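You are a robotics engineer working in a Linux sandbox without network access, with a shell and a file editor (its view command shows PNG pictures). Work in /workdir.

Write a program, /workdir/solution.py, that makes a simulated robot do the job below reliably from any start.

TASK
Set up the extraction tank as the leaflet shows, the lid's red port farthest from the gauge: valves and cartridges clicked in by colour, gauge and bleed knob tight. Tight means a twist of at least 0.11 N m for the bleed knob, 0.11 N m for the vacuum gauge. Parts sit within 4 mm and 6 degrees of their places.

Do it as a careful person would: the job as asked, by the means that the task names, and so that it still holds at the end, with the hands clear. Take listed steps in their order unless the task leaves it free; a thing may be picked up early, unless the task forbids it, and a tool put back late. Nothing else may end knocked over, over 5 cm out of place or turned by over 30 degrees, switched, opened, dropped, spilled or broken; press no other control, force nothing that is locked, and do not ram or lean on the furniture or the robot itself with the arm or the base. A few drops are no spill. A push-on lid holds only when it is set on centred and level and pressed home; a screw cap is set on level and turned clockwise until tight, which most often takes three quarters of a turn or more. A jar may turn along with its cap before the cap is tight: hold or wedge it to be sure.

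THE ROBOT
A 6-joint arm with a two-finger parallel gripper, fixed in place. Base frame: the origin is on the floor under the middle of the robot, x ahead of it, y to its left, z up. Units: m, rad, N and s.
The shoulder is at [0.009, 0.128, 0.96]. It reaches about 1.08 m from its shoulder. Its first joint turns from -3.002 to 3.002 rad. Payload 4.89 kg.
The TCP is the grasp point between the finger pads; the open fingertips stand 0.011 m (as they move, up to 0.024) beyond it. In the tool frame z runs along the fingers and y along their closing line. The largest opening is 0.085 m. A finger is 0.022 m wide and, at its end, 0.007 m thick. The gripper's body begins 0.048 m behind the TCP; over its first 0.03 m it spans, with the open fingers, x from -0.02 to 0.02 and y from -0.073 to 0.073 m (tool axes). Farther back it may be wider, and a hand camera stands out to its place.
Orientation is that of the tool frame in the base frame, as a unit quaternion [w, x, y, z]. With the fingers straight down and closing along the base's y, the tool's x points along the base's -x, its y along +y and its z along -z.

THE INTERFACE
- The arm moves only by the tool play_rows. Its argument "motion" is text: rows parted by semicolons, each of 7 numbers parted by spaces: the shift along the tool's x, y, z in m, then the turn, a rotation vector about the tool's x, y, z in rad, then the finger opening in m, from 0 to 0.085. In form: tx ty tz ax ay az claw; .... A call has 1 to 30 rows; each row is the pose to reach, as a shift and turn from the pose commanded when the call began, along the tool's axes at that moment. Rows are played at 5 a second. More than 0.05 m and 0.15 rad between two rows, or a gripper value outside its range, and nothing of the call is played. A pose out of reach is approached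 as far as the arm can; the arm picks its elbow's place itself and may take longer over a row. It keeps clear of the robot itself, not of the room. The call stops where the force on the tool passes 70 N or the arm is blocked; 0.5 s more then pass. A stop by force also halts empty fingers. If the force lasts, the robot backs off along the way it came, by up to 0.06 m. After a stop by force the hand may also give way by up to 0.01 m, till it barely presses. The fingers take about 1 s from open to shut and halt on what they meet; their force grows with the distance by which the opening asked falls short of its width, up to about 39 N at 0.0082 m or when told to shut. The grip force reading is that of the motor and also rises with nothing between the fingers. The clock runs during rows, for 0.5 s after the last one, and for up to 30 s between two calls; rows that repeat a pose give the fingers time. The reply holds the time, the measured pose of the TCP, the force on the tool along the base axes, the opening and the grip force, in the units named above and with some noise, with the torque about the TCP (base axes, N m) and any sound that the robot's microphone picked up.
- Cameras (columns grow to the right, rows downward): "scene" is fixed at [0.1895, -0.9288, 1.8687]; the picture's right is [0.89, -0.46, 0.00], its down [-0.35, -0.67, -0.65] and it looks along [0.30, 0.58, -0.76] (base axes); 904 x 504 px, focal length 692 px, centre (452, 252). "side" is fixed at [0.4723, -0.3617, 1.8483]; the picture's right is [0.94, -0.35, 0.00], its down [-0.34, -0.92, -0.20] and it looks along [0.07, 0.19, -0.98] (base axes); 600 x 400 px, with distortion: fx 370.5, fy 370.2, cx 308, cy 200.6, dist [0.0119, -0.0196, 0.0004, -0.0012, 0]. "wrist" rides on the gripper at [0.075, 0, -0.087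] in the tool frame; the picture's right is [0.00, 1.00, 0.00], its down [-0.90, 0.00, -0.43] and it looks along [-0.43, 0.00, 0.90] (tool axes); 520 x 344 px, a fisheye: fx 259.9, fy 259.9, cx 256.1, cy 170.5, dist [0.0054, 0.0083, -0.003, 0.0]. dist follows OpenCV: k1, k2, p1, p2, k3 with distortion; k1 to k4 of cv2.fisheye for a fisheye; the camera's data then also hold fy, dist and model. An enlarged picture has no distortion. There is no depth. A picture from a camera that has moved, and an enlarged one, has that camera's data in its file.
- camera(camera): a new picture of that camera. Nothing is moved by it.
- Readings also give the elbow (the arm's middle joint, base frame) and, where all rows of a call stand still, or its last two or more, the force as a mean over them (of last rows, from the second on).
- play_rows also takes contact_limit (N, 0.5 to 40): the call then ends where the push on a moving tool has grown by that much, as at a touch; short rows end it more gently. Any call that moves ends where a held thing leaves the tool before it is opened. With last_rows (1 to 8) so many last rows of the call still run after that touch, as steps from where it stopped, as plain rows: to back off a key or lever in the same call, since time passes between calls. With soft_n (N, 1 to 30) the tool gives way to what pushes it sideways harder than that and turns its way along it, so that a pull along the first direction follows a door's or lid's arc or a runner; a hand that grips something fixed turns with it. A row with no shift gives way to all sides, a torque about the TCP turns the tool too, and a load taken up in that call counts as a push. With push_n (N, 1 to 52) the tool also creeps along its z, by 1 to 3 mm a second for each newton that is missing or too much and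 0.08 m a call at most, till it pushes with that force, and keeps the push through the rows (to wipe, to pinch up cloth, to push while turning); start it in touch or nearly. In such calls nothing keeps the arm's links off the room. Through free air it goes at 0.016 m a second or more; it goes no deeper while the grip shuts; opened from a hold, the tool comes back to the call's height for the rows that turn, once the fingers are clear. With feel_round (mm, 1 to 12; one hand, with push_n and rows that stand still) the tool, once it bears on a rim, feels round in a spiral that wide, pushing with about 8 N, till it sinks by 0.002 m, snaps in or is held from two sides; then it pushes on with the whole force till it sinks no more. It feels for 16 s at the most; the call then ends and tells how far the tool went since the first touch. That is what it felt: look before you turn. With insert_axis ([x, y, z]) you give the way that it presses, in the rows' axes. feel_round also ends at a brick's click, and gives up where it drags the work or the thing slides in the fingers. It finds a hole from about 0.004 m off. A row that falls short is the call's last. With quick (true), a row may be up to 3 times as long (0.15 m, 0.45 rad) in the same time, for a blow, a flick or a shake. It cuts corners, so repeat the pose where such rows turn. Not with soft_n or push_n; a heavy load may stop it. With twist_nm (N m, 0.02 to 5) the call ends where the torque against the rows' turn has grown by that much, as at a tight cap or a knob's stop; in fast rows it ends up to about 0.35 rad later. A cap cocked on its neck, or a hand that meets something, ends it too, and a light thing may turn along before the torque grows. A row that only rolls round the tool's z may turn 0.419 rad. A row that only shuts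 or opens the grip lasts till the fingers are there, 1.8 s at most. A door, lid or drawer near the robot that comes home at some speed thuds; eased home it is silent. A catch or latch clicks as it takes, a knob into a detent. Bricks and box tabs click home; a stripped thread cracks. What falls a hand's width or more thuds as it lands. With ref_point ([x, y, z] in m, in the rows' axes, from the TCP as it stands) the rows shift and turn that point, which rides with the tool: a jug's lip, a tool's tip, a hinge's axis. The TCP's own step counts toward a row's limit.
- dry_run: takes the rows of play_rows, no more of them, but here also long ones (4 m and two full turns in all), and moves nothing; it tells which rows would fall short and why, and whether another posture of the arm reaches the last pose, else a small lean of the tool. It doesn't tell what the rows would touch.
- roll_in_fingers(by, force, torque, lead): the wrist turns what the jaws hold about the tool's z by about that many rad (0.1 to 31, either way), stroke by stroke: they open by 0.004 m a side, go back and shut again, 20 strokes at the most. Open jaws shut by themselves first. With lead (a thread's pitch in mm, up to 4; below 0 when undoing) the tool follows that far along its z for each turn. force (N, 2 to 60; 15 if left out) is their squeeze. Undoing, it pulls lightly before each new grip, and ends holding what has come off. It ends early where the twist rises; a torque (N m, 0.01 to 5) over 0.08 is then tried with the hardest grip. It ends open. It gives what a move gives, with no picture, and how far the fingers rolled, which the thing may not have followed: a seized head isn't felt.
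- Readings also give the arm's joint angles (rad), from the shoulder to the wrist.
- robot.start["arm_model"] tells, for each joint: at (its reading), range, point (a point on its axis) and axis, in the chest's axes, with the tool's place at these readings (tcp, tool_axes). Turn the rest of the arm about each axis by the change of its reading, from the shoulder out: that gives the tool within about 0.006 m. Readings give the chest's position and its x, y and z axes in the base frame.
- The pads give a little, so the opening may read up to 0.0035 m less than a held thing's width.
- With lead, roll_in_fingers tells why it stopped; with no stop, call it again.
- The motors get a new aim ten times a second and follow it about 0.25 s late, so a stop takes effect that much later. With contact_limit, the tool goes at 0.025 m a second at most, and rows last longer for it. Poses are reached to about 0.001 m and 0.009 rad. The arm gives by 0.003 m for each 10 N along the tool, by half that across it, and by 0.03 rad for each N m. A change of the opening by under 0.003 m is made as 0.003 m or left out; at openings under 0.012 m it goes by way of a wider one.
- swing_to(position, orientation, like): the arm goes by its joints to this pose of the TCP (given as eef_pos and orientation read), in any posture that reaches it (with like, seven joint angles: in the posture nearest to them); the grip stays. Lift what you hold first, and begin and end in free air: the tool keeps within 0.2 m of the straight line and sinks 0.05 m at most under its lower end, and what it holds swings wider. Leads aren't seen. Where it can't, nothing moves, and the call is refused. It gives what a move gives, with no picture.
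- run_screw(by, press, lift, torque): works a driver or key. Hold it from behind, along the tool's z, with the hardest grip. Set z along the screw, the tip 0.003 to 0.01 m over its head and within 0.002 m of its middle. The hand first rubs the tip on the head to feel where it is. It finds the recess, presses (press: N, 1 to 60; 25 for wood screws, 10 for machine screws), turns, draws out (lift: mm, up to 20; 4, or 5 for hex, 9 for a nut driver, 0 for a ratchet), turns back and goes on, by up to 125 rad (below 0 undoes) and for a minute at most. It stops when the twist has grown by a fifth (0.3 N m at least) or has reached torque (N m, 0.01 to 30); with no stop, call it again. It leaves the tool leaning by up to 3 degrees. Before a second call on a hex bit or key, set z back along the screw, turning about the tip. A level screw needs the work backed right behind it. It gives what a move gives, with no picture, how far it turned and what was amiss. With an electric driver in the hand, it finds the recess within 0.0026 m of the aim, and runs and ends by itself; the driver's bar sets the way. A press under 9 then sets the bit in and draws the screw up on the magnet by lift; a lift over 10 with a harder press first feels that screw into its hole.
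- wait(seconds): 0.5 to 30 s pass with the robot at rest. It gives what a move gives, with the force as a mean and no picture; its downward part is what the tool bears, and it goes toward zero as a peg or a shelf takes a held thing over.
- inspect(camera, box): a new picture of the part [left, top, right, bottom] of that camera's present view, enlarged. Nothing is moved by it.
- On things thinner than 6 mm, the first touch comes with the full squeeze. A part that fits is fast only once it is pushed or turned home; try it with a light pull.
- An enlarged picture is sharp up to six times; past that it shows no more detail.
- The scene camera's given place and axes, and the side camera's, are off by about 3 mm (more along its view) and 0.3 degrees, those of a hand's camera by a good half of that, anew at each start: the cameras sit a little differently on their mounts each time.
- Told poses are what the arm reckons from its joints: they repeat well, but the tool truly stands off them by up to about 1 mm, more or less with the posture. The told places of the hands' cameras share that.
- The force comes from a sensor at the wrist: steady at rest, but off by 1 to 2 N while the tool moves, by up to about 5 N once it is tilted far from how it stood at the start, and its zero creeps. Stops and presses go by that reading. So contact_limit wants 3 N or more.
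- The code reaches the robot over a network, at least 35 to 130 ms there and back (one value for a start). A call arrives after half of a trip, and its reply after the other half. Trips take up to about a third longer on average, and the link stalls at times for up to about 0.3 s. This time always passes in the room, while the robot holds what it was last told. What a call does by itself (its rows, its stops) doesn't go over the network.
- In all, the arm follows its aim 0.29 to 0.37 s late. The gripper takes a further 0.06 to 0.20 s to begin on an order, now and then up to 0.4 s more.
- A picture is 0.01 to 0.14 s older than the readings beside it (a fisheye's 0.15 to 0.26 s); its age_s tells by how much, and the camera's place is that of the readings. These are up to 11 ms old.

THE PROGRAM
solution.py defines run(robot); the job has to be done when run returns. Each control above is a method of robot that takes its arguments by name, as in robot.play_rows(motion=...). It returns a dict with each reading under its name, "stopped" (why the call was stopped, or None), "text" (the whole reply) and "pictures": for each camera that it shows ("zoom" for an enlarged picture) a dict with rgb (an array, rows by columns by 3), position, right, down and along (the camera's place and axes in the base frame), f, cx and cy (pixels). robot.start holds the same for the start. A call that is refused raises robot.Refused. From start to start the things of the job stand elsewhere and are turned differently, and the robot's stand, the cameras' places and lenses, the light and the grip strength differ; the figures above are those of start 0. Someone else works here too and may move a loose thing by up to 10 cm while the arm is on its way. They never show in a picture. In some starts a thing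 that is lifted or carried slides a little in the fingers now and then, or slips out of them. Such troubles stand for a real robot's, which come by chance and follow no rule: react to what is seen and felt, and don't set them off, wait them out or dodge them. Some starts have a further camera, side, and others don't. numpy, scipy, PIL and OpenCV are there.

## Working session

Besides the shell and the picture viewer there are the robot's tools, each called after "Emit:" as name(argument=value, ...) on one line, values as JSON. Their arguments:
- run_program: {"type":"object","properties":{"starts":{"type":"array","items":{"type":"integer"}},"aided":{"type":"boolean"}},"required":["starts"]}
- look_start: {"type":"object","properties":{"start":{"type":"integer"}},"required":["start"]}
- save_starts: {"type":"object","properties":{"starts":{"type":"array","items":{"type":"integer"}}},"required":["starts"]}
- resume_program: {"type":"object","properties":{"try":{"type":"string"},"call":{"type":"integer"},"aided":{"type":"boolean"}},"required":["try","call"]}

Start 0 reads:
clock: 0.0
eef_pos: [0.5079, 0.3242, 1.013]
orientation: [0.001, -0.001, 1.0, 0.0]
ft_force: [0.0, 0.0, 0.0]
torque: [0.0, 0.0, 0.0]
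width: 0.0853
grip_force: 0.1
joint angles: [0.382, 0.152, 0.0, 1.744, 1.897, 1.571, 0.38]
elbow: [0.1172, 0.031, 1.3802]
chest position: [0.0002, 0.0, 0.96]
chest axes: [[1.0, -0.0004, 0.0], [0.0004, 1.0, 0.0], [0.0, 0.0, 1.0]]
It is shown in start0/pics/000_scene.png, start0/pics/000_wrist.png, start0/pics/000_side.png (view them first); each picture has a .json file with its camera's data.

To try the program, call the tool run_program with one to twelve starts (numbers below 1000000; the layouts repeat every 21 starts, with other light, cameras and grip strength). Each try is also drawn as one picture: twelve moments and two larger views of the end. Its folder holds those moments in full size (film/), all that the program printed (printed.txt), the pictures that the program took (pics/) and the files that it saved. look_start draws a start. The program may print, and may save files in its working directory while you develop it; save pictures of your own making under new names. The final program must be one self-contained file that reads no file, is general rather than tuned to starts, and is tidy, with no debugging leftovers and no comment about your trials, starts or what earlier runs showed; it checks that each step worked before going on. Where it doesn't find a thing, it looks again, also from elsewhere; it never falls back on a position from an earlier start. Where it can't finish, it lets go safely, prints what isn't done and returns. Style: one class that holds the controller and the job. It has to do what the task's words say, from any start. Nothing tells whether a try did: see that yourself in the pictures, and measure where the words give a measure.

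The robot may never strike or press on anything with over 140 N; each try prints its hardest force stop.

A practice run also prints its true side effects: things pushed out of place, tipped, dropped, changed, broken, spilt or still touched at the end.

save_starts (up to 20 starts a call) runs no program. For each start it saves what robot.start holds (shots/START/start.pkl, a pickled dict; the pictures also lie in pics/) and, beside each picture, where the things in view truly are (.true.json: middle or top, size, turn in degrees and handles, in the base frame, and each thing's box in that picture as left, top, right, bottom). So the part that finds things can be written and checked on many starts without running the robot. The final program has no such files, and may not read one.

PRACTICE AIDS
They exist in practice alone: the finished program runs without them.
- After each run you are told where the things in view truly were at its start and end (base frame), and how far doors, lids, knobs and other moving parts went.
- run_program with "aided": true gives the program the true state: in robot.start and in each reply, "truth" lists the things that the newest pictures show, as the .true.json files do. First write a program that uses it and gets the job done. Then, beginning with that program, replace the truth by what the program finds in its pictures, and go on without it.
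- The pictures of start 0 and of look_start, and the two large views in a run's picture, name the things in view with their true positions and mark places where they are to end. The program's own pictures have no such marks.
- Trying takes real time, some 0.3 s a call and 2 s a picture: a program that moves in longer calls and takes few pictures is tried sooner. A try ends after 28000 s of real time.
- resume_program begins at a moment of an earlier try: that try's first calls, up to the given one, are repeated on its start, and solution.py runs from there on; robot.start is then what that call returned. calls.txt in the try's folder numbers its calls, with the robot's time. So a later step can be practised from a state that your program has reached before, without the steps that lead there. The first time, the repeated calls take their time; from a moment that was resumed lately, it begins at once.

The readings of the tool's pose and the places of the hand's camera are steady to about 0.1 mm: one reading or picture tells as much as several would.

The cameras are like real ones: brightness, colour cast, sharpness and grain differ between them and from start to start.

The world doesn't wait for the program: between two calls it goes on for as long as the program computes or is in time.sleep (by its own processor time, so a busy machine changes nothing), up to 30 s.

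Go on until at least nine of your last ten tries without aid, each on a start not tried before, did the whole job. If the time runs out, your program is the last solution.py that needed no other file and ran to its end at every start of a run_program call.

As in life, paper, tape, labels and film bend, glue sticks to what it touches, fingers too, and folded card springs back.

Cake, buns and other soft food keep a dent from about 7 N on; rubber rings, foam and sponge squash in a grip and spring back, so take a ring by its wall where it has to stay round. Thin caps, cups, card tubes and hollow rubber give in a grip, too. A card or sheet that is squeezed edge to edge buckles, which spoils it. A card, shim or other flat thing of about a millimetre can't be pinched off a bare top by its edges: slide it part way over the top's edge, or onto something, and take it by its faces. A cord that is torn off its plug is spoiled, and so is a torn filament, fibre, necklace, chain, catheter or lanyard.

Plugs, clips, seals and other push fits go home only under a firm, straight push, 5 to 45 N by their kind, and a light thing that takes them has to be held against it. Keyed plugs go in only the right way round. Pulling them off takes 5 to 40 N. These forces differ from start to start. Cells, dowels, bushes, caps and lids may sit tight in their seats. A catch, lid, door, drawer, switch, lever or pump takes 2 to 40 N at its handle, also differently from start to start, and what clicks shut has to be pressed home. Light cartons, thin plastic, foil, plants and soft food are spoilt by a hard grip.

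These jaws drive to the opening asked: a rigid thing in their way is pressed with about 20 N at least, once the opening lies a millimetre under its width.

```bash
cd /workdir; ls -laR . | head -60; nproc; free -g; python3 -c "import cv2, numpy, scipy; print(cv2.__version__, numpy.__version__, scipy.__version__)"; for f in start0/pics/*.json; do echo $f; cat $f; echo; done
```

```text
.:
total 16
drwxr-xr-x  4 agent agent 4096 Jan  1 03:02 .
drwxr-xr-x 22 root  root  4096 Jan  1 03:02 ..
drwxr-xr-x  2 agent agent 4096 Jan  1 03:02 pics
drwxr-xr-x  3 agent agent 4096 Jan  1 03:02 start0

./pics:
total 8
drwxr-xr-x 2 agent agent 4096 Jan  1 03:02 .
drwxr-xr-x 4 agent agent 4096 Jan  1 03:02 ..

./start0:
total 12
drwxr-xr-x 3 agent agent 4096 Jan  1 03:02 .
drwxr-xr-x 4 agent agent 4096 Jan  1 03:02 ..
drwxr-xr-x 2 agent agent 4096 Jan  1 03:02 pics

./start0/pics:
total 1324
drwxr-xr-x 2 agent agent   4096 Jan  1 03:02 .
drwxr-xr-x 3 agent agent   4096 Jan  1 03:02 ..
-rw-r--r-- 1 agent agent    199 Jan  1  1970 000_scene.json
-rw-r--r-- 1 agent agent 717767 Jan  1  1970 000_scene.png
-rw-r--r-- 1 agent agent    278 Jan  1  1970 000_side.json
-rw-r--r-- 1 agent agent 361203 Jan  1  1970 000_side.png
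-rw-r--r-- 1 agent agent    257 Jan  1  1970 000_wrist.json
-rw-r--r-- 1 agent agent 246312 Jan  1  1970 000_wrist.png
2
               total        used        free      shared  buff/cache   available
Mem:               3           0           3           0           0           3
Swap:              0           0           0
4.12.0 2.3.5 1.16.1
start0/pics/000_scene.json
{"position": [0.1895, -0.9288, 1.8687], "right": [0.8866, -0.4626, 0.0], "down": [-0.3513, -0.6733, -0.6506], "along": [0.3009, 0.5768, -0.7595], "f": 692.4, "cx": 452.0, "cy": 252.0, "age_s": 0.044}
start0/pics/000_side.json
{"position": [0.4723, -0.3617, 1.8483], "right": [0.9384, -0.3456, 0.0], "down": [-0.3385, -0.9191, -0.2018], "along": [0.0697, 0.1894, -0.9794], "f": 370.5, "cx": 308.0, "cy": 200.6, "fy": 370.2, "dist": [0.0119, -0.0196, 0.0004, -0.0012, 0], "model": "radial", "age_s": 0.032}
start0/pics/000_wrist.json
{"position": [0.4329, 0.3241, 1.1001], "right": [-0.0, 1.0, 0.0], "down": [0.9018, -0.0, 0.4323], "along": [0.4323, -0.0, -0.9018], "f": 259.9, "cx": 256.1, "cy": 170.5, "fy": 259.9, "dist": [0.0054, 0.0083, -0.003, 0.0], "model": "fisheye", "age_s": 0.164}
```

View /workdir/start0/pics/000_scene.png

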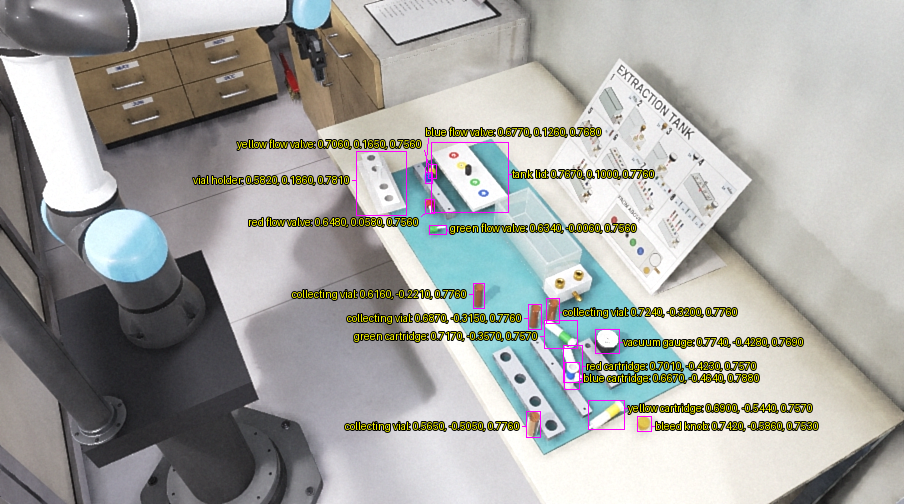

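View /workdir/start0/pics/000_wrist.png

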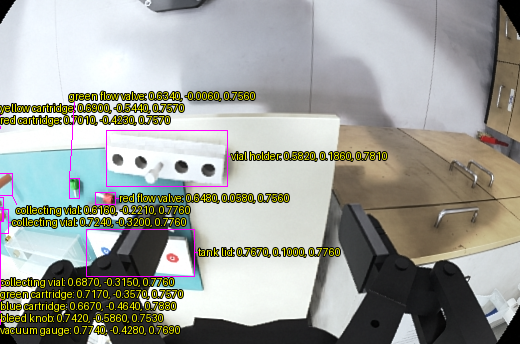

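View /workdir/start0/pics/000_side.png

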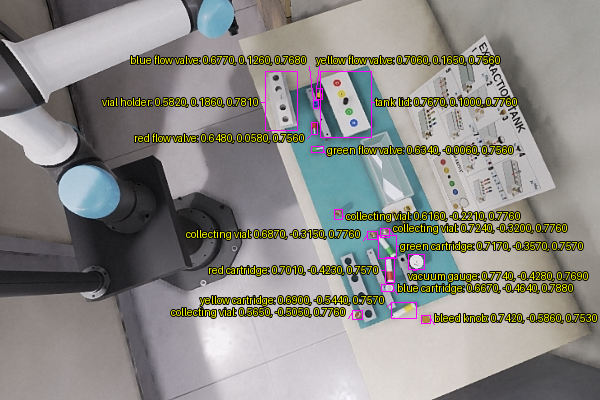

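Emit:
save_starts(starts=[0,1,2,3,4,5,6,7,8,9,10,11,12,13,14,15,16,17,18,19])

```text
shots/0: start.pkl, pics/000_scene.true.json, pics/000_wrist.true.json, pics/000_side.true.json
shots/1: start.pkl, pics/000_scene.true.json, pics/000_wrist.true.json, pics/000_side.true.json
shots/2: start.pkl, pics/000_scene.true.json, pics/000_wrist.true.json, pics/000_side.true.json
shots/3: start.pkl, pics/000_scene.true.json, pics/000_wrist.true.json, pics/000_side.true.json
shots/4: start.pkl, pics/000_scene.true.json, pics/000_wrist.true.json, pics/000_side.true.json
shots/5: start.pkl, pics/000_scene.true.json, pics/000_wrist.true.json, pics/000_side.true.json
shots/6: start.pkl, pics/000_scene.true.json, pics/000_wrist.true.json, pics/000_side.true.json
shots/7: start.pkl, pics/000_scene.true.json, pics/000_wrist.true.json, pics/000_side.true.json
shots/8: start.pkl, pics/000_scene.true.json, pics/000_wrist.true.json, pics/000_side.true.json
shots/9: start.pkl, pics/000_scene.true.json, pics/000_wrist.true.json, pics/000_side.true.json
shots/10: start.pkl, pics/000_scene.true.json, pics/000_wrist.true.json, pics/000_side.true.json
shots/11: start.pkl, pics/000_scene.true.json, pics/000_wrist.true.json, pics/000_side.true.json
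shots/12: start.pkl, pics/000_scene.true.json, pics/000_wrist.true.json, pics/000_side.true.json
shots/13: start.pkl, pics/000_scene.true.json, pics/000_wrist.true.json, pics/000_side.true.json
shots/14: start.pkl, pics/000_scene.true.json, pics/000_wrist.true.json, pics/000_side.true.json
shots/15: start.pkl, pics/000_scene.true.json, pics/000_wrist.true.json, pics/000_side.true.json
shots/16: start.pkl, pics/000_scene.true.json, pics/000_wrist.true.json, pics/000_side.true.json
shots/17: start.pkl, pics/000_scene.true.json, pics/000_wrist.true.json, pics/000_side.true.json
shots/18: start.pkl, pics/000_scene.true.json, pics/000_wrist.true.json, pics/000_side.true.json
shots/19: start.pkl, pics/000_scene.true.json, pics/000_wrist.true.json, pics/000_side.true.json
```

```bash
cd /workdir; ls; ls shots | head -30; ls -la shots/0 shots/0/pics; cat shots/0/pics/*scene.true.json
```

```text
pics
shots
start0
0
1
10
11
12
13
14
15
16
17
18
19
2
3
4
5
6
7
8
9
shots/0:
total 2580
drwxr-xr-x  3 agent agent    4096 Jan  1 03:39 .
drwxr-xr-x 22 agent agent    4096 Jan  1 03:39 ..
drwxr-xr-x  2 agent agent    4096 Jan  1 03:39 pics
-rw-r--r--  1 agent agent 2626753 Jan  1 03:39 start.pkl

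shots/0/pics:
total 1288
drwxr-xr-x 2 agent agent   4096 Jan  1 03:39 .
drwxr-xr-x 3 agent agent   4096 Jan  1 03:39 ..
-rw-r--r-- 1 agent agent    199 Jan  1  1970 000_scene.json
-rw-r--r-- 1 agent agent 712332 Jan  1  1970 000_scene.png
-rw-r--r-- 1 agent agent   2828 Jan  1  1970 000_scene.true.json
-rw-r--r-- 1 agent agent    278 Jan  1  1970 000_side.json
-rw-r--r-- 1 agent agent 340784 Jan  1  1970 000_side.png
-rw-r--r-- 1 agent agent   2824 Jan  1  1970 000_side.true.json
-rw-r--r-- 1 agent agent    257 Jan  1  1970 000_wrist.json
-rw-r--r-- 1 agent agent 228079 Jan  1  1970 000_wrist.png
-rw-r--r-- 1 agent agent   2729 Jan  1  1970 000_wrist.true.json
{"time_s": 0.0, "things": [{"name": "vial holder", "centre": [0.582, 0.186, 0.781], "size": [0.186, 0.066, 0.066], "yaw": -97.0, "tilt": 0, "foot_top_z": [0.748, 0.814], "box": [356, 151, 406, 215]}, {"name": "collecting vial", "centre": [0.724, -0.32, 0.776], "size": [0.02, 0.02, 0.056], "yaw": 90.0, "tilt": 0, "foot_top_z": [0.748, 0.804], "box": [546, 298, 559, 323]}, {"name": "collecting vial", "centre": [0.616, -0.221, 0.776], "size": [0.02, 0.02, 0.056], "yaw": 28.0, "tilt": 0, "foot_top_z": [0.748, 0.804], "box": [473, 283, 484, 308]}, {"name": "collecting vial", "centre": [0.687, -0.315, 0.776], "size": [0.02, 0.02, 0.056], "yaw": -139.0, "tilt": 0, "foot_top_z": [0.748, 0.804], "box": [528, 304, 541, 329]}, {"name": "collecting vial", "centre": [0.565, -0.505, 0.776], "size": [0.02, 0.02, 0.056], "yaw": 5.0, "tilt": 0, "foot_top_z": [0.748, 0.804], "box": [526, 411, 540, 437]}, {"name": "tank lid", "centre": [0.767, 0.1, 0.776], "size": [0.208, 0.088, 0.04], "yaw": -90.0, "tilt": 0, "foot_top_z": [0.756, 0.796], "box": [431, 142, 508, 212]}, {"name": "red flow valve", "centre": [0.648, 0.058, 0.756], "size":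 [0.017, 0.017, 0.036], "yaw": -120.0, "tilt": 90, "foot_top_z": [0.748, 0.765], "box": [425, 199, 434, 213]}, {"name": "red cartridge", "centre": [0.701, -0.423, 0.757], "size": [0.02, 0.02, 0.074], "yaw": 72.0, "tilt": 88, "foot_top_z": [0.745, 0.768], "box": [563, 345, 582, 382]}, {"name": "yellow flow valve", "centre": [0.706, 0.165, 0.756], "size": [0.017, 0.017, 0.036], "yaw": 77.0, "tilt": 90, "foot_top_z": [0.748, 0.765], "box": [428, 164, 436, 178]}, {"name": "yellow cartridge", "centre": [0.69, -0.544, 0.757], "size": [0.02, 0.02, 0.074], "yaw": -172.0, "tilt": 88, "foot_top_z": [0.745, 0.768], "box": [588, 400, 624, 429]}, {"name": "green flow valve", "centre": [0.634, -0.006, 0.756], "size": [0.017, 0.017, 0.036], "yaw": 4.0, "tilt": 90, "foot_top_z": [0.748, 0.765], "box": [429, 225, 446, 234]}, {"name": "green cartridge", "centre": [0.717, -0.357, 0.757], "size": [0.02, 0.02, 0.074], "yaw": 105.0, "tilt": 88, "foot_top_z": [0.745, 0.768], "box": [544, 320, 577, 348]}, {"name": "blue flow valve", "centre": [0.677, 0.126, 0.768], "size": [0.017, 0.017, 0.036], "yaw": -90.0, "tilt": 0, "foot_top_z": [0.75, 0.786], "box": [425, 172, 432, 183]}, {"name": "blue cartridge", "centre": [0.667, -0.464, 0.788], "size": [0.02, 0.02, 0.074], "yaw": -90.0, "tilt": 0, "foot_top_z": [0.751, 0.825], "box": [564, 362, 579, 389]}, {"name": "bleed knob", "centre": [0.742, -0.586, 0.753], "size": [0.022, 0.022, 0.026], "yaw": 162.0, "tilt": 0, "foot_top_z": [0.74, 0.766], "box": [637, 416, 651, 431]}, {"name": "vacuum gauge", "centre": [0.774, -0.428, 0.769], "size": [0.042, 0.042, 0.042], "yaw": -36.0, "tilt": 0, "foot_top_z": [0.748, 0.79], "box": [595, 329, 619, 353]}]}
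```

```bash
cd /workdir; python3 -c "
import pickle, numpy as np
s=pickle.load(open('shots/0/start.pkl','rb'))
for k,v in s.items():
    if k=='pictures':
        for c,p in v.items(): print(c,{a:(b.shape if a=='rgb' else b) for a,b in p.items()})
    else: print(k,repr(v))
"
python3 -c "
from PIL import Image
ims=[Image.open(f'shots/{i}/pics/000_scene.png') for i in range(20)]
print([im.size for im in ims])
for k in range(5):
    W=Image.new('RGB',(1808,1008))
    for j in range(4):
        W.paste(ims[4*k+j],((j%2)*904,(j//2)*504))
    W.save(f'pics/m{k}.png')
"
```

```text
stopped None
text 'clock: 0.0\neef_pos: [0.5079, 0.3242, 1.013]\norientation: [0.001, -0.001, 1.0, 0.0]\nft_force: [0.0, 0.0, 0.0]\ntorque: [0.0, 0.0, 0.0]\nwidth: 0.0853\ngrip_force: 0.1\njoint angles: [0.382, 0.152, 0.0, 1.744, 1.897, 1.571, 0.38]\nelbow: [0.1172, 0.031, 1.3802]\nchest position: [0.0002, 0.0, 0.96]\nchest axes: [[1.0, -0.0004, 0.0], [0.0004, 1.0, 0.0], [0.0, 0.0, 1.0]]'
clock 0.0
eef_pos [0.5079, 0.3242, 1.013]
orientation [0.001, -0.001, 1.0, 0.0]
ft_force [0.0, 0.0, 0.0]
torque [0.0, 0.0, 0.0]
width 0.0853
grip_force 0.1
joint angles [0.382, 0.152, 0.0, 1.744, 1.897, 1.571, 0.38]
elbow [0.1172, 0.031, 1.3802]
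chest position [0.0002, 0.0, 0.96]
chest axes [[1.0, -0.0004, 0.0], [0.0004, 1.0, 0.0], [0.0, 0.0, 1.0]]
scene {'position': array([ 0.1895, -0.9288,  1.8687]), 'right': array([ 0.8866, -0.4626,  0.    ]), 'down': array([-0.3513, -0.6733, -0.6506]), 'along': array([ 0.3009,  0.5768, -0.7595]), 'f': 692.4, 'cx': 452.0, 'cy': 252.0, 'age_s': 0.044, 'rgb': (504, 904, 3)}
wrist {'position': array([0.4329, 0.3241, 1.1001]), 'right': array([-0.,  1.,  0.]), 'down': array([ 0.9018, -0.    ,  0.4323]), 'along': array([ 0.4323, -0.    , -0.9018]), 'f': 259.9, 'cx': 256.1, 'cy': 170.5, 'fy': 259.9, 'dist': array([ 0.0054,  0.0083, -0.003 ,  0.    ]), 'model': 'fisheye', 'age_s': 0.164, 'rgb': (344, 520, 3)}
side {'position': array([ 0.4723, -0.3617,  1.8483]), 'right': array([ 0.9384, -0.3456,  0.    ]), 'down': array([-0.3385, -0.9191, -0.2018]), 'along': array([ 0.0697,  0.1894, -0.9794]), 'f': 370.5, 'cx': 308.0, 'cy': 200.6, 'fy': 370.2, 'dist': array([ 0.0119, -0.0196,  0.0004, -0.0012,  0.    ]), 'model': 'radial', 'age_s': 0.032, 'rgb': (400, 600, 3)}
arm_model {'at': [0.38223, 0.15254, 0.0, 1.74341, 1.89717, 1.57149, 0.38083], 'range': [[-2.96706, 2.96706], [-1.65806, 1.95477], [0.0, 0.0], [0.03491, 2.86234], [-1.15192, 4.76475], [-2.96706, 2.96706], [-3.05433, 3.05433]], 'point': [[0.06, 0.0, 0.0], [0.0085, 0.128, 0.0], [0.0085, 0.128, 0.0], [0.1173, 0.0306, 0.4201], [0.4619, 0.1692, 0.2948], [0.4145, 0.287, 0.2948], [0.5075, 0.3243, 0.1949]], 'axis': [[0.0, 0.0, 1.0], [-0.3731, 0.9278, 0.0], [0.0, 0.0, 0.0], [-0.3731, 0.9278, 0.0], [0.3731, -0.9278, 0.0], [-0.9278, -0.3731, -0.0012], [0.0014, -0.0001, -1.0]], 'slides': [False, False, False, False, False, False, False], 'tcp': [0.5077, 0.3243, 0.0529], 'tool_axes': [[-1.0, -0.0015, -0.0014], [-0.0015, 1.0, -0.0001], [0.0014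, -0.0001, -1.0]]}
[(904, 504), (904, 504), (904, 504), (904, 504), (904, 504), (904, 504), (904, 504), (904, 504), (904, 504), (904, 504), (904, 504), (904, 504), (904, 504), (904, 504), (904, 504), (904, 504), (904, 504), (904, 504), (904, 504), (904, 504)]
```

View /workdir/pics/m0.png

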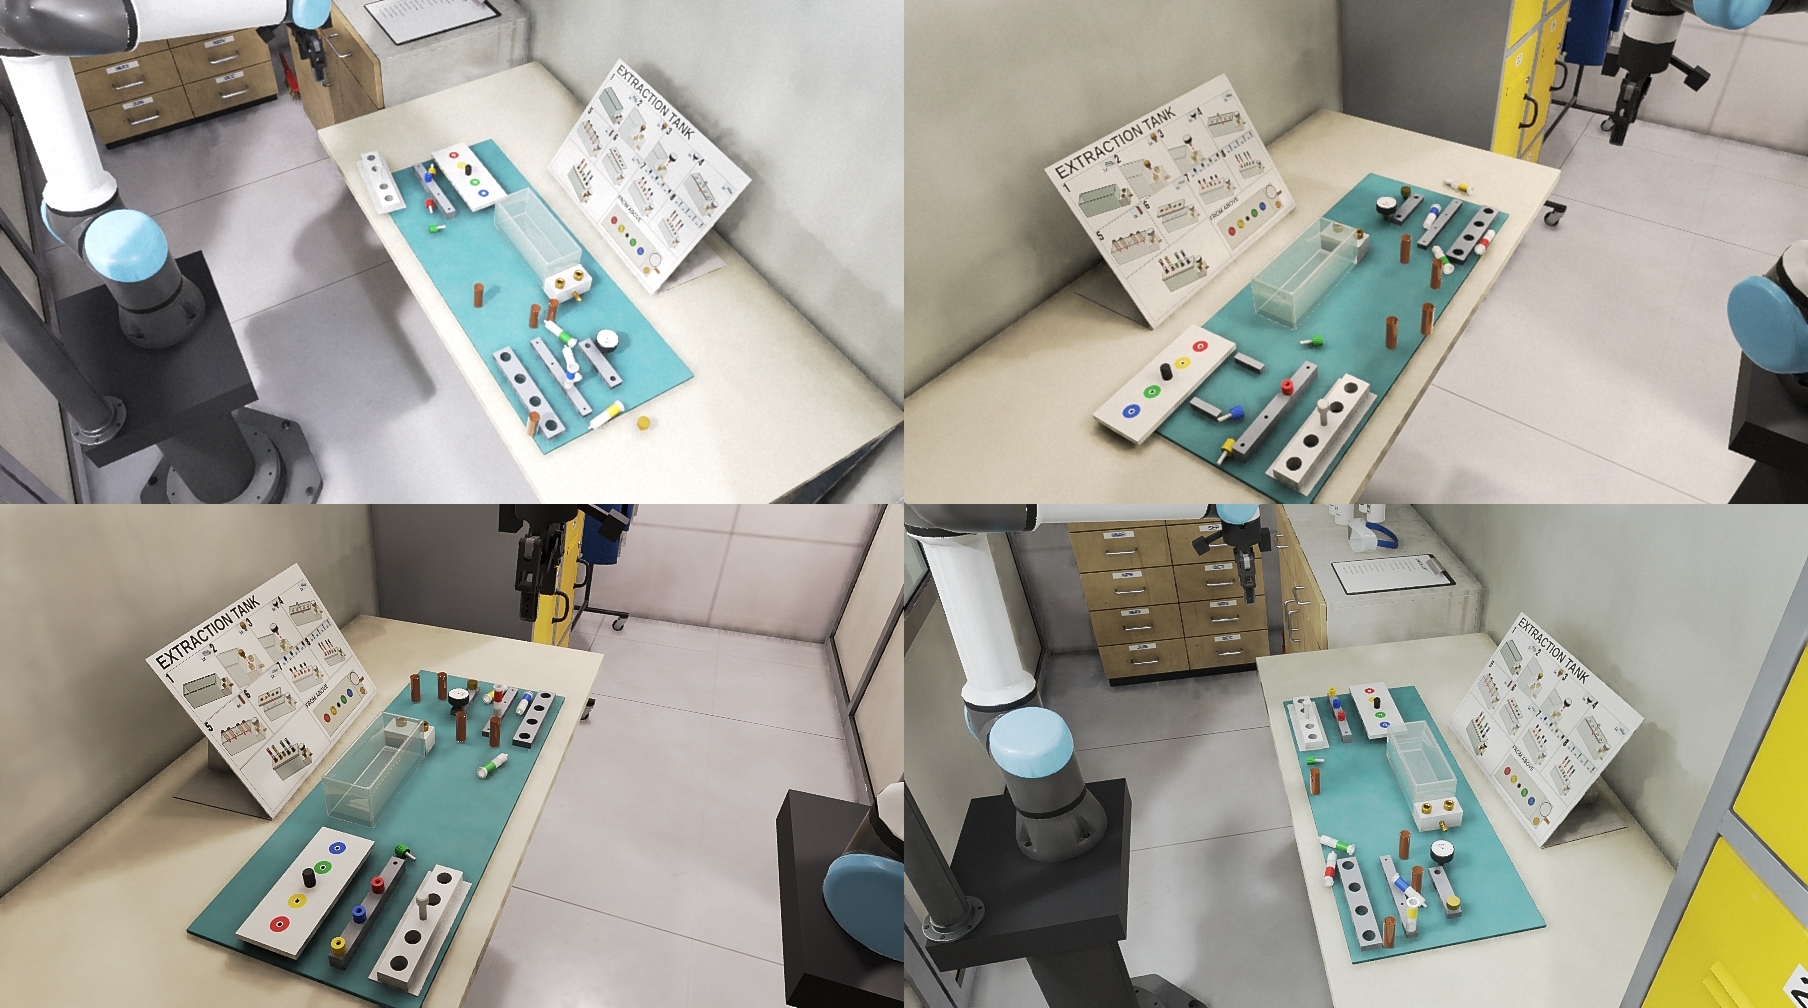

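```bash
cd /workdir; python3 -c "
import json,pickle
for i in range(20):
    t=json.load(open(f'shots/{i}/pics/000_scene.true.json'))['things']
    s=pickle.load(open(f'shots/{i}/start.pkl','rb'))
    print('==',i,len(t),s['eef_pos'],s['chest position'],s['chest axes'][0], list(s['pictures']), s['pictures']['scene']['position'])
    out=[]
    for x in t:
        n=x['name'].replace('flow valve','V').replace('cartridge','C').replace('collecting ','').replace('vial holder','H').replace('tank ','').replace('vacuum ','').replace('bleed ','')
        out.append('%s(%d,%d,%d y%d t%d)'%(n,*[round(1000*c) for c in x['centre']],x['yaw'],x['tilt']))
    print(' '.join(out))
"
```

```text
== 0 16 [0.5079, 0.3242, 1.013] [0.0002, 0.0, 0.96] [1.0, -0.0004, 0.0] ['scene', 'wrist', 'side'] [ 0.1895 -0.9288  1.8687]
H(582,186,781 y-97 t0) vial(724,-320,776 y90 t0) vial(616,-221,776 y28 t0) vial(687,-315,776 y-139 t0) vial(565,-505,776 y5 t0) lid(767,100,776 y-90 t0) red V(648,58,756 y-120 t90) red C(701,-423,757 y72 t88) yellow V(706,165,756 y77 t90) yellow C(690,-544,757 y-172 t88) green V(634,-6,756 y4 t90) green C(717,-357,757 y105 t88) blue V(677,126,768 y-90 t0) blue C(667,-464,788 y-90 t0) knob(742,-586,753 y162 t0) gauge(774,-428,769 y-36 t0)
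== 1 16 [0.4394, -0.1956, 1.0118] [0.0, 0.0001, 0.9598] [1.0, -0.0004, 0.0] ['scene', 'wrist', 'side'] [0.3425 0.8359 1.4893]
H(652,395,781 y-90 t0) vial(650,201,776 y-94 t0) vial(649,35,776 y98 t0) vial(615,145,776 y172 t0) vial(728,-1,776 y-78 t0) lid(900,438,768 y90 t0) red V(727,374,768 y-90 t0) red C(617,-128,757 y-89 t88) yellow V(746,493,756 y113 t90) yellow C(748,-295,749 y-90 t88) green V(760,264,756 y78 t90) green C(670,-35,757 y-44 t88) blue V(780,442,756 y93 t90) blue C(740,-142,757 y99 t88) knob(822,-190,761 y-21 t0) gauge(822,-103,769 y-176 t0)
== 2 16 [0.5529, -0.0913, 1.0974] [-0.0001, -0.0, 0.9599] [1.0, 0.0, 0.0] ['scene', 'wrist', 'side'] [0.381  0.6418 1.3981]
H(602,195,781 y-90 t0) vial(646,-232,776 y125 t0) vial(799,-352,776 y-108 t0) vial(710,-226,776 y-146 t0) vial(847,-324,776 y126 t0) lid(767,200,776 y-90 t0) red V(677,174,768 y-90 t0) red C(667,-312,788 y-90 t0) yellow V(677,278,768 y-90 t0) yellow C(695,-400,757 y-109 t88) green V(675,89,756 y158 t90) green C(624,-165,757 y-109 t88) blue V(677,226,768 y-90 t0) blue C(632,-375,757 y90 t88) knob(747,-390,764 y-90 t0) gauge(747,-310,772 y-90 t0)
== 3 16 [0.4501, 0.3495, 1.0672] [0.0, -0.0001, 0.96] [1.0, -0.0004, 0.0] ['scene', 'wrist', 'side'] [ 0.3721 -0.9901  1.6667]
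H(552,295,781 y-90 t0) vial(529,63,776 y176 t0) vial(654,-147,776 y101 t0) vial(577,-328,776 y-132 t0) vial(651,-235,776 y2 t0) lid(717,300,776 y-90 t0) red V(627,274,768 y-90 t0) red C(517,-151,756 y-19 t90) yellow V(627,378,768 y-90 t0) yellow C(617,-316,788 y-90 t0) green V(546,154,756 y77 t90) green C(536,-97,757 y59 t88) blue V(627,326,768 y-90 t0) blue C(636,-245,764 y-168 t73) knob(697,-290,764 y-90 t0) gauge(713,-183,769 y176 t0)
== 4 16 [0.4527, 0.2764, 1.0425] [-0.0001, -0.0003, 0.9598] [1.0, 0.0, 0.0] ['scene', 'wrist', 'side'] [ 0.2486 -0.6283  1.4594]
H(602,295,781 y-90 t0) vial(573,-71,776 y-176 t0) vial(628,-73,776 y-47 t0) vial(708,-74,776 y-31 t0) vial(748,-151,776 y-66 t0) lid(767,300,776 y-90 t0) red V(677,274,768 y-90 t0) red C(634,-243,757 y86 t88) yellow V(677,378,768 y-90 t0) yellow C(667,-316,788 y-90 t0) green V(682,143,756 y-56 t90) green C(644,-136,757 y-8 t88) blue V(704,341,756 y46 t90) blue C(549,-271,752 y-126 t81) knob(698,-392,753 y144 t0) gauge(747,-210,772 y-90 t0)
== 5 16 [0.5892, 0.1836, 1.068] [0.0, -0.0001, 0.9599] [1.0, -0.0004, 0.0] ['scene', 'wrist', 'side'] [ 0.234  -0.5595  1.506 ]
H(652,295,781 y-90 t0) vial(647,38,776 y30 t0) vial(644,-99,776 y166 t0) vial(633,-8,776 y-25 t0) vial(860,-251,776 y152 t0) lid(817,300,776 y-90 t0) red V(717,191,756 y-21 t90) red C(615,-220,757 y-91 t88) yellow V(703,375,756 y93 t90) yellow C(744,-383,749 y-72 t88) green V(666,168,756 y-11 t90) green C(777,-144,757 y92 t88) blue V(727,326,768 y-90 t0) blue C(686,-280,757 y86 t88) knob(823,-326,761 y43 t0) gauge(797,-210,772 y-90 t0)
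== 6 16 [0.4426, 0.4492, 1.0614] [0.0, 0.0, 0.9599] [1.0, -0.0004, 0.0] ['scene', 'wrist', 'side'] [ 0.2725 -0.2647  1.6255]
H(589,571,780 y-111 t4) vial(563,28,776 y-15 t0) vial(629,255,776 y6 t0) vial(711,-5,776 y99 t0) vial(596,87,776 y2 t0) lid(767,450,776 y-90 t0) red V(712,396,756 y31 t90) red C(633,-46,757 y171 t88) yellow V(699,564,757 y8 t94) yellow C(682,-189,757 y110 t88) green V(684,338,756 y0 t90) green C(667,72,757 y82 t88) blue V(677,476,768 y-90 t0) blue C(702,-113,757 y-50 t88) knob(747,-140,764 y-90 t0) gauge(747,-60,772 y-90 t0)
== 7 16 [0.3631, 0.3404, 1.0064] [0.0, 0.0, 0.96] [1.0, -0.0004, 0.0] ['scene', 'wrist', 'side'] [ 0.3872 -0.3932  1.6577]
H(652,395,781 y-90 t0) vial(621,-27,776 y10 t0) vial(751,-90,776 y-94 t0) vial(728,-22,776 y56 t0) vial(697,35,776 y145 t0) lid(817,400,776 y-90 t0) red V(727,374,768 y-90 t0) red C(604,-113,758 y-121 t67) yellow V(727,478,768 y-90 t0) yellow C(750,-231,757 y-86 t88) green V(703,275,756 y-116 t90) green C(688,-36,757 y-149 t88) blue V(695,422,756 y169 t90) blue C(746,-142,757 y-137 t88) knob(791,-303,753 y-67 t180) gauge(797,-110,772 y-90 t0)
== 8 16 [0.4196, 0.3476, 1.06] [0.0001, 0.0002, 0.9601] [1.0, -0.0004, 0.0] ['scene', 'wrist', 'side'] [ 0.2354 -0.493   1.4982]
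H(651,249,781 y83 t0) vial(891,-174,776 y24 t0) vial(770,-20,776 y91 t0) vial(600,-3,768 y163 t0) vial(613,-293,776 y27 t0) lid(817,350,776 y-90 t0) red V(727,324,768 y-90 t0) red C(717,-162,788 y-90 t0) yellow V(727,428,768 y-90 t0) yellow C(746,-256,757 y-91 t88) green V(738,253,756 y152 t90) green C(714,-10,757 y42 t88) blue V(727,376,768 y-90 t0) blue C(717,-214,788 y-90 t0) knob(797,-240,764 y-90 t0) gauge(823,-181,769 y-29 t0)
== 9 16 [0.536, 0.3426, 1.1096] [0.0001, 0.0001, 0.96] [1.0, -0.0004, 0.0] ['scene', 'wrist', 'side'] [-0.0486 -0.7585  1.5946]
H(577,418,781 y90 t0) vial(687,-1,776 y-131 t0) vial(620,10,776 y-30 t0) vial(564,-246,776 y-89 t0) vial(601,-62,776 y34 t0) lid(767,350,776 y-90 t0) red V(647,302,756 y-134 t90) red C(667,-162,788 y-90 t0) yellow V(677,428,768 y-90 t0) yellow C(667,-266,788 y-90 t0) green V(711,195,756 y-58 t90) green C(712,-97,757 y-147 t88) blue V(698,359,756 y-93 t90) blue C(634,-228,757 y-81 t88) knob(732,-296,761 y33 t0) gauge(747,-160,772 y-90 t0)
== 10 16 [0.5388, 0.154, 1.0829] [-0.0, 0.0001, 0.9599] [1.0, -0.0004, 0.0] ['scene', 'wrist', 'side'] [0.3842 0.8139 1.4986]
H(588,400,781 y-100 t0) vial(714,5,776 y-94 t0) vial(691,107,776 y-99 t0) vial(584,145,776 y48 t0) vial(591,49,776 y36 t0) lid(767,450,776 y-90 t0) red V(677,424,768 y-90 t0) red C(703,-65,776 y104 t43) yellow V(691,552,756 y68 t90) yellow C(713,-136,763 y-145 t74) green V(709,316,756 y131 t90) green C(628,-39,757 y174 t88) blue V(703,488,756 y5 t90) blue C(538,-88,749 y179 t88) knob(730,-181,761 y-57 t0) gauge(747,-60,772 y-90 t0)
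== 11 16 [0.5513, 0.0997, 1.0146] [0.0001, 0.0001, 0.96] [1.0, -0.0004, 0.0] ['scene', 'wrist', 'side'] [ 0.3631 -0.5997  1.4875]
H(653,377,781 y-97 t0) vial(706,-93,776 y99 t0) vial(704,-50,776 y17 t0) vial(640,20,776 y-153 t0) vial(617,-334,776 y50 t0) lid(817,300,776 y-90 t0) red V(693,210,756 y93 t90) red C(741,-215,757 y20 t88) yellow V(727,378,768 y-90 t0) yellow C(781,-333,756 y18 t88) green V(725,144,756 y63 t90) green C(697,-142,757 y-24 t88) blue V(727,326,768 y-90 t0) blue C(717,-264,788 y-90 t0) knob(797,-290,764 y-90 t0) gauge(826,-223,769 y-117 t0)
== 12 16 [0.217, -0.4373, 1.1158] [-0.0, -0.0, 0.96] [1.0, 0.0, 0.0] ['scene', 'wrist', 'side'] [-0.0495 -0.7128  1.6683]
H(554,-346,781 y47 t0) vial(599,-443,776 y96 t0) vial(462,-577,776 y73 t0) vial(283,-694,776 y5 t0) vial(400,-622,776 y-78 t0) lid(754,-401,776 y-135 t0) red V(648,-352,757 y-44 t93) red C(347,-715,757 y-50 t88) yellow V(772,-264,751 y80 t97) yellow C(204,-807,752 y-124 t81) green V(636,-392,768 y-135 t0) green C(397,-692,757 y-4 t88) blue V(759,-296,757 y125 t93) blue C(308,-760,757 y-55 t88) knob(287,-850,761 y-58 t0) gauge(380,-747,772 y-135 t0)
== 13 16 [0.497, 0.3022, 1.0491] [0.0002, -0.0002, 0.9602] [1.0, 0.0, 0.0] ['scene', 'wrist', 'side'] [ 0.3847 -0.8678  1.3991]
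H(639,110,781 y-84 t0) vial(652,-174,776 y26 t0) vial(728,-178,776 y128 t0) vial(622,-251,776 y81 t0) vial(698,-268,776 y-178 t0) lid(817,150,776 y-90 t0) red V(727,124,768 y-90 t0) red C(717,-362,788 y-90 t0) yellow V(727,228,768 y-90 t0) yellow C(754,-482,757 y-175 t88) green V(706,12,756 y29 t90) green C(683,-319,757 y92 t88) blue V(727,176,768 y-90 t0) blue C(741,-402,757 y87 t88) knob(821,-528,753 y-5 t0) gauge(786,-338,769 y127 t0)
== 14 16 [0.3906, -0.4038, 1.0411] [0.0001, -0.0, 0.9598] [1.0, 0.0, 0.0] ['scene', 'wrist', 'side'] [0.664  0.3296 1.6906]
H(769,-143,781 y-131 t0) vial(610,-475,776 y6 t0) vial(641,-260,776 y63 t0) vial(419,-555,776 y75 t0) vial(617,-334,776 y53 t0) lid(1060,-198,771 y-143 t6) red V(862,-120,756 y179 t90) red C(557,-493,757 y141 t88) yellow V(979,-93,756 y-12 t90) yellow C(428,-611,750 y153 t90) green V(826,-252,756 y-79 t90) green C(567,-386,757 y139 t88) blue V(921,-107,768 y-135 t0) blue C(499,-473,757 y111 t88) knob(535,-592,764 y-135 t0) gauge(592,-535,772 y-135 t0)
== 15 16 [0.4187, -0.132, 1.1105] [0.0, -0.0001, 0.96] [1.0, -0.0004, 0.0] ['scene', 'wrist', 'side'] [ 0.4835 -0.5886  1.611 ]
H(652,295,781 y-90 t0) vial(766,-252,776 y-95 t0) vial(708,-39,776 y-72 t0) vial(750,-38,776 y179 t0) vial(630,-389,750 y3 t90) lid(817,300,776 y-90 t0) red V(727,274,768 y-90 t0) red C(710,-127,757 y149 t88) yellow V(759,382,756 y133 t90) yellow C(760,-291,757 y48 t88) green V(704,154,756 y109 t90) green C(764,-86,757 y100 t88) blue V(727,326,768 y-90 t0) blue C(683,-232,757 y77 t88) knob(805,-333,761 y119 t0) gauge(802,-179,769 y-97 t0)
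== 16 16 [0.6264, 0.146, 1.022] [0.0, -0.0001, 0.9597] [1.0, -0.0004, 0.0] ['scene', 'wrist', 'side'] [ 0.1371 -0.8658  1.6824]
H(652,295,781 y-90 t0) vial(614,-161,776 y-99 t0) vial(754,-91,776 y-65 t0) vial(688,-90,776 y11 t0) vial(635,-40,776 y50 t0) lid(817,300,776 y-90 t0) red V(705,280,756 y-34 t90) red C(751,-228,757 y161 t88) yellow V(727,378,768 y-90 t0) yellow C(727,-395,749 y-102 t88) green V(766,150,756 y-55 t90) green C(769,-151,757 y95 t88) blue V(751,344,757 y7 t94) blue C(717,-264,788 y-90 t0) knob(819,-376,753 y-113 t0) gauge(797,-210,772 y-90 t0)
== 17 16 [0.4691, -0.3639, 1.1119] [-0.0001, 0.0001, 0.96] [1.0, 0.0, 0.0] ['scene', 'wrist', 'side'] [ 0.5191 -0.7236  1.6244]
H(682,-67,781 y160 t0) vial(646,-154,776 y77 t0) vial(789,-297,776 y-120 t0) vial(723,-237,776 y-62 t0) vial(892,-420,776 y106 t0) lid(817,150,776 y-90 t0) red V(718,38,756 y-40 t90) red C(751,-350,757 y-24 t88) yellow V(723,254,756 y111 t90) yellow C(719,-510,754 y-155 t96) green V(651,21,757 y-14 t94) green C(694,-318,757 y-2 t88) blue V(750,153,756 y10 t90) blue C(684,-410,757 y-18 t88) knob(816,-491,761 y64 t0) gauge(843,-375,769 y-88 t90)
== 18 16 [0.4192, 0.1804, 1.0756] [-0.0001, 0.0, 0.96] [1.0, 0.0, 0.0] ['scene', 'wrist', 'side'] [ 0.1971 -0.5567  1.4186]
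H(517,231,781 y89 t0) vial(580,-3,776 y76 t0) vial(548,72,776 y159 t0) vial(676,-8,776 y-172 t0) vial(546,-297,776 y-124 t0) lid(717,350,776 y-90 t0) red V(584,311,756 y149 t90) red C(593,-158,757 y89 t88) yellow V(621,453,756 y115 t90) yellow C(617,-266,788 y-90 t0) green V(621,228,756 y-28 t90) green C(485,-73,749 y-172 t88) blue V(627,376,768 y-90 t0) blue C(517,-186,757 y91 t88) knob(674,-259,761 y146 t0) gauge(695,-128,769 y100 t0)
== 19 16 [0.5213, 0.3418, 1.0157] [-0.0002, -0.0, 0.9601] [1.0, -0.0004, 0.0] ['scene', 'wrist', 'side'] [ 0.2285 -0.7067  1.7311]
H(605,142,781 y-88 t0) vial(752,-14,776 y17 t0) vial(597,-62,776 y-90 t0) vial(628,-16,776 y-111 t0) vial(597,-166,776 y-90 t0) lid(767,450,776 y-90 t0) red V(703,393,756 y-53 t90) red C(667,-62,788 y-90 t0) yellow V(676,551,756 y117 t90) yellow C(715,-209,752 y-112 t81) green V(702,320,756 y109 t90) green C(702,72,757 y43 t88) blue V(677,476,768 y-90 t0) blue C(629,-84,757 y100 t88) knob(770,-192,761 y25 t0) gauge(747,-60,772 y-90 t0)
```

View /workdir/pics/m1.png

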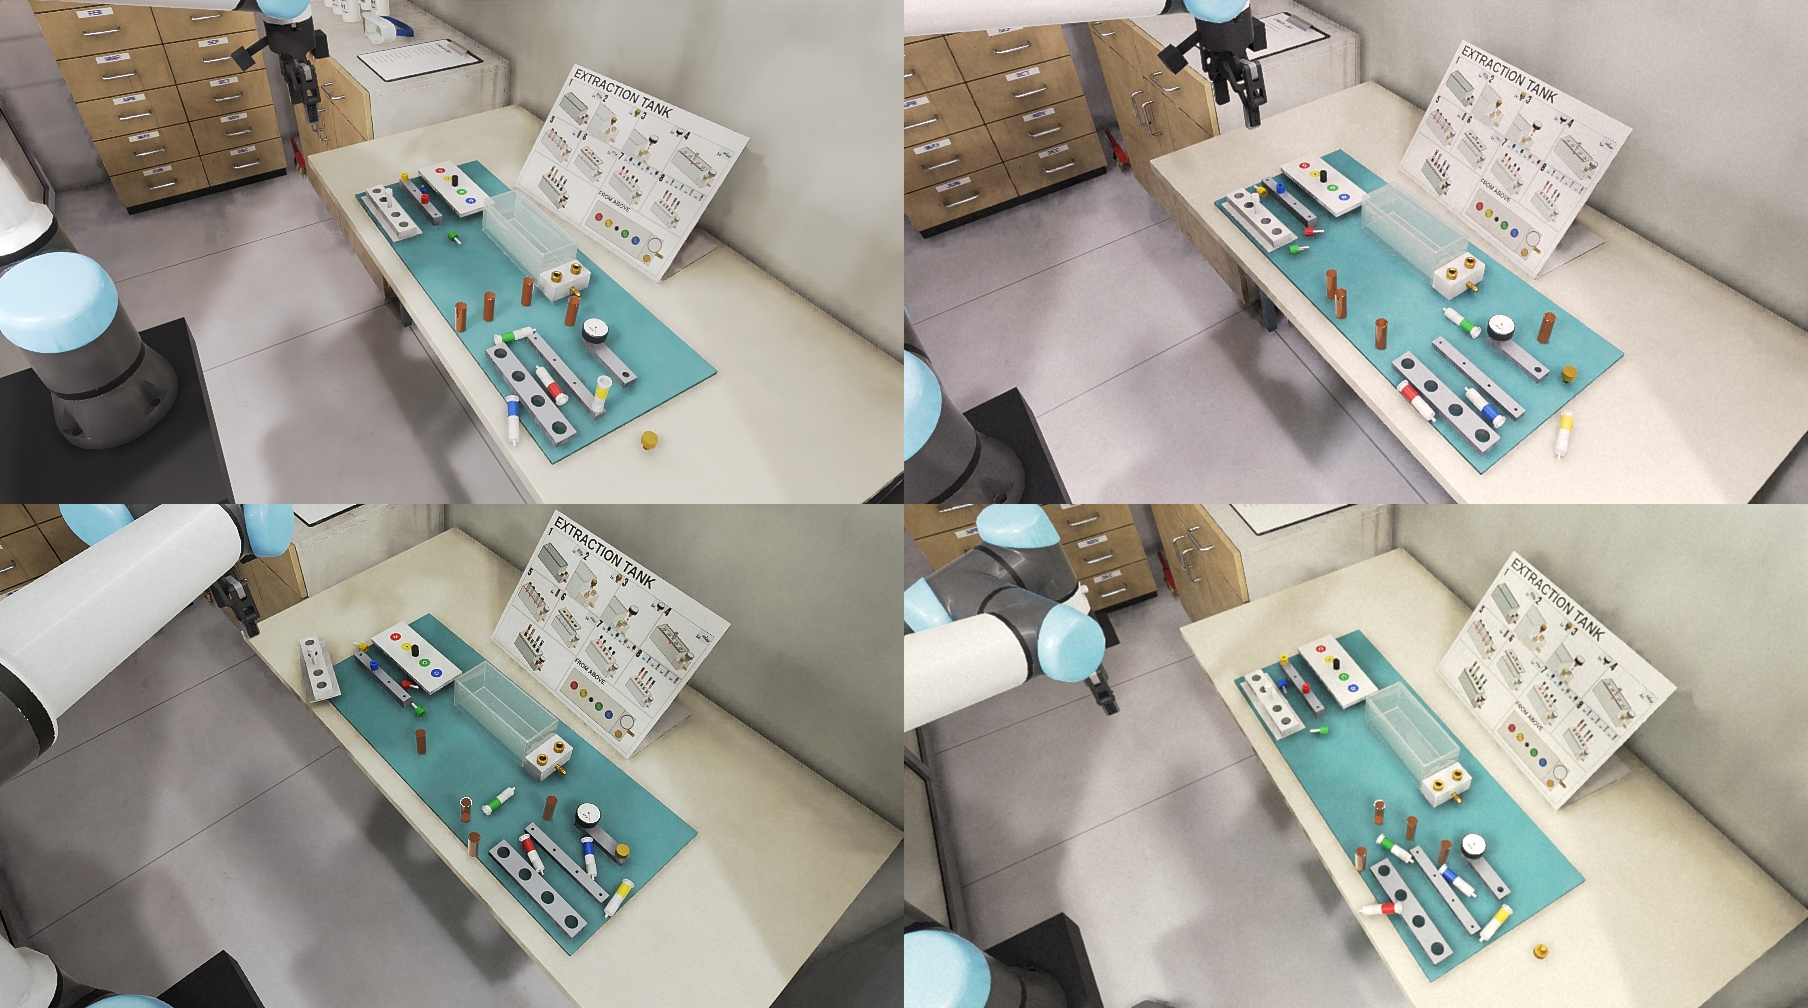

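Emit:
look_start(start=2)

```text
clock: 0.0
eef_pos: [0.5529, -0.0913, 1.0974]
orientation: [0.0, -0.001, 1.0, -0.001]
ft_force: [0.0, 0.0, 0.0]
torque: [0.0, 0.0, 0.0]
width: 0.0851
grip_force: 0.1
joint angles: [-0.454, -0.016, 0.0, 1.702, 1.688, 1.573, -0.454]
elbow: [0.057, 0.009, 1.3849]
chest position: [-0.0001, -0.0, 0.9599]
chest axes: [[1.0, 0.0, 0.0], [0.0, 1.0, 0.0], [0.0, 0.0, 1.0]]
pictures: runs/002_start2/pics/000_scene.png, runs/002_start2/pics/000_wrist.png, runs/002_start2/pics/000_side.png
```

```bash
cd /workdir; mkdir -p dev; cat > dev/base.py <<'EOF'
import numpy as np, cv2, pickle, time
from scipy.spatial.transform import Rotation as Rot

def quat_to_R(q):
    return Rot.from_quat([q[1], q[2], q[3], q[0]]).as_matrix()
def R_to_quat(R):
    q = Rot.from_matrix(R).as_quat()
    return [float(q[3]), float(q[0]), float(q[1]), float(q[2])]
def Rz(a):
    return Rot.from_rotvec([0, 0, a]).as_matrix()
DOWN = np.diag([-1.0, 1.0, -1.0])

class Arm:
    def __init__(self, robot):
        self.r = robot
        self.last = robot.start
        self.p = np.array(robot.start['eef_pos'], float)
        self.R = quat_to_R(robot.start['orientation'])
        self.w = 0.085
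    def rows(self, poses, **kw):
        out = []
        for p, R, w in poses:
            t = self.R.T @ (p - self.p)
            a = Rot.from_matrix(self.R.T @ R).as_rotvec()
            out.append(' '.join('%.5f' % v for v in [*t, *a, w]))
        rep = self.r.play_rows(motion='; '.join(out), **kw)
        self.last = rep
        self.p, self.R, self.w = poses[-1]
        if rep['stopped']:
            self.p = np.array(rep['eef_pos']); self.R = quat_to_R(rep['orientation'])
        return rep
    def move(self, p=None, R=None, w=None, step=0.045, astep=0.14, **kw):
        p = self.p if p is None else np.array(p, float)
        R = self.R if R is None else R
        w = self.w if w is None else w
        rv = Rot.from_matrix(self.R.T @ R).as_rotvec()
        n = max(1, int(np.ceil(max(np.linalg.norm(p - self.p) / step, np.linalg.norm(rv) / astep))))
        poses = [(self.p + (p - self.p) * k / n, self.R @ Rot.from_rotvec(rv * k / n).as_matrix(), w) for k in range(1, n + 1)]
        for i in range(0, n, 20):
            rep = self.rows(poses[i:i + 20], **kw)
            if rep['stopped']: break
        return rep
EOF
cat dev/base.py > solution.py; cat >> solution.py <<'EOF'

def run(robot):
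    a = Arm(robot)
    r = robot.inspect(camera='scene', box=[140, 55, 390, 325])
    print(r['text']); print({k:(v if k!='rgb' else v.shape) for k,v in r['pictures']['zoom'].items()})
    for box in ([150,110,240,200],[200,90,290,180],[240,70,330,160],[190,190,280,280],[230,170,320,260],[270,140,360,230],[290,170,380,260],[220,230,310,320]):
        robot.inspect(camera='scene', box=box)
    r = a.move([0.78,-0.05,1.0], Rot.from_rotvec([0,-0.6,0]).as_matrix() @ DOWN)
    print(r['text']); print(r.keys(), r['pictures'].keys())
    r = robot.camera(camera='wrist')
    print(r['text'])
    r = robot.inspect(camera='wrist', box=[130, 20, 390, 220])
    print(r['text']); print({k:(v if k!='rgb' else v.shape) for k,v in r['pictures']['zoom'].items()})
EOF
```

```text
(no output)
```

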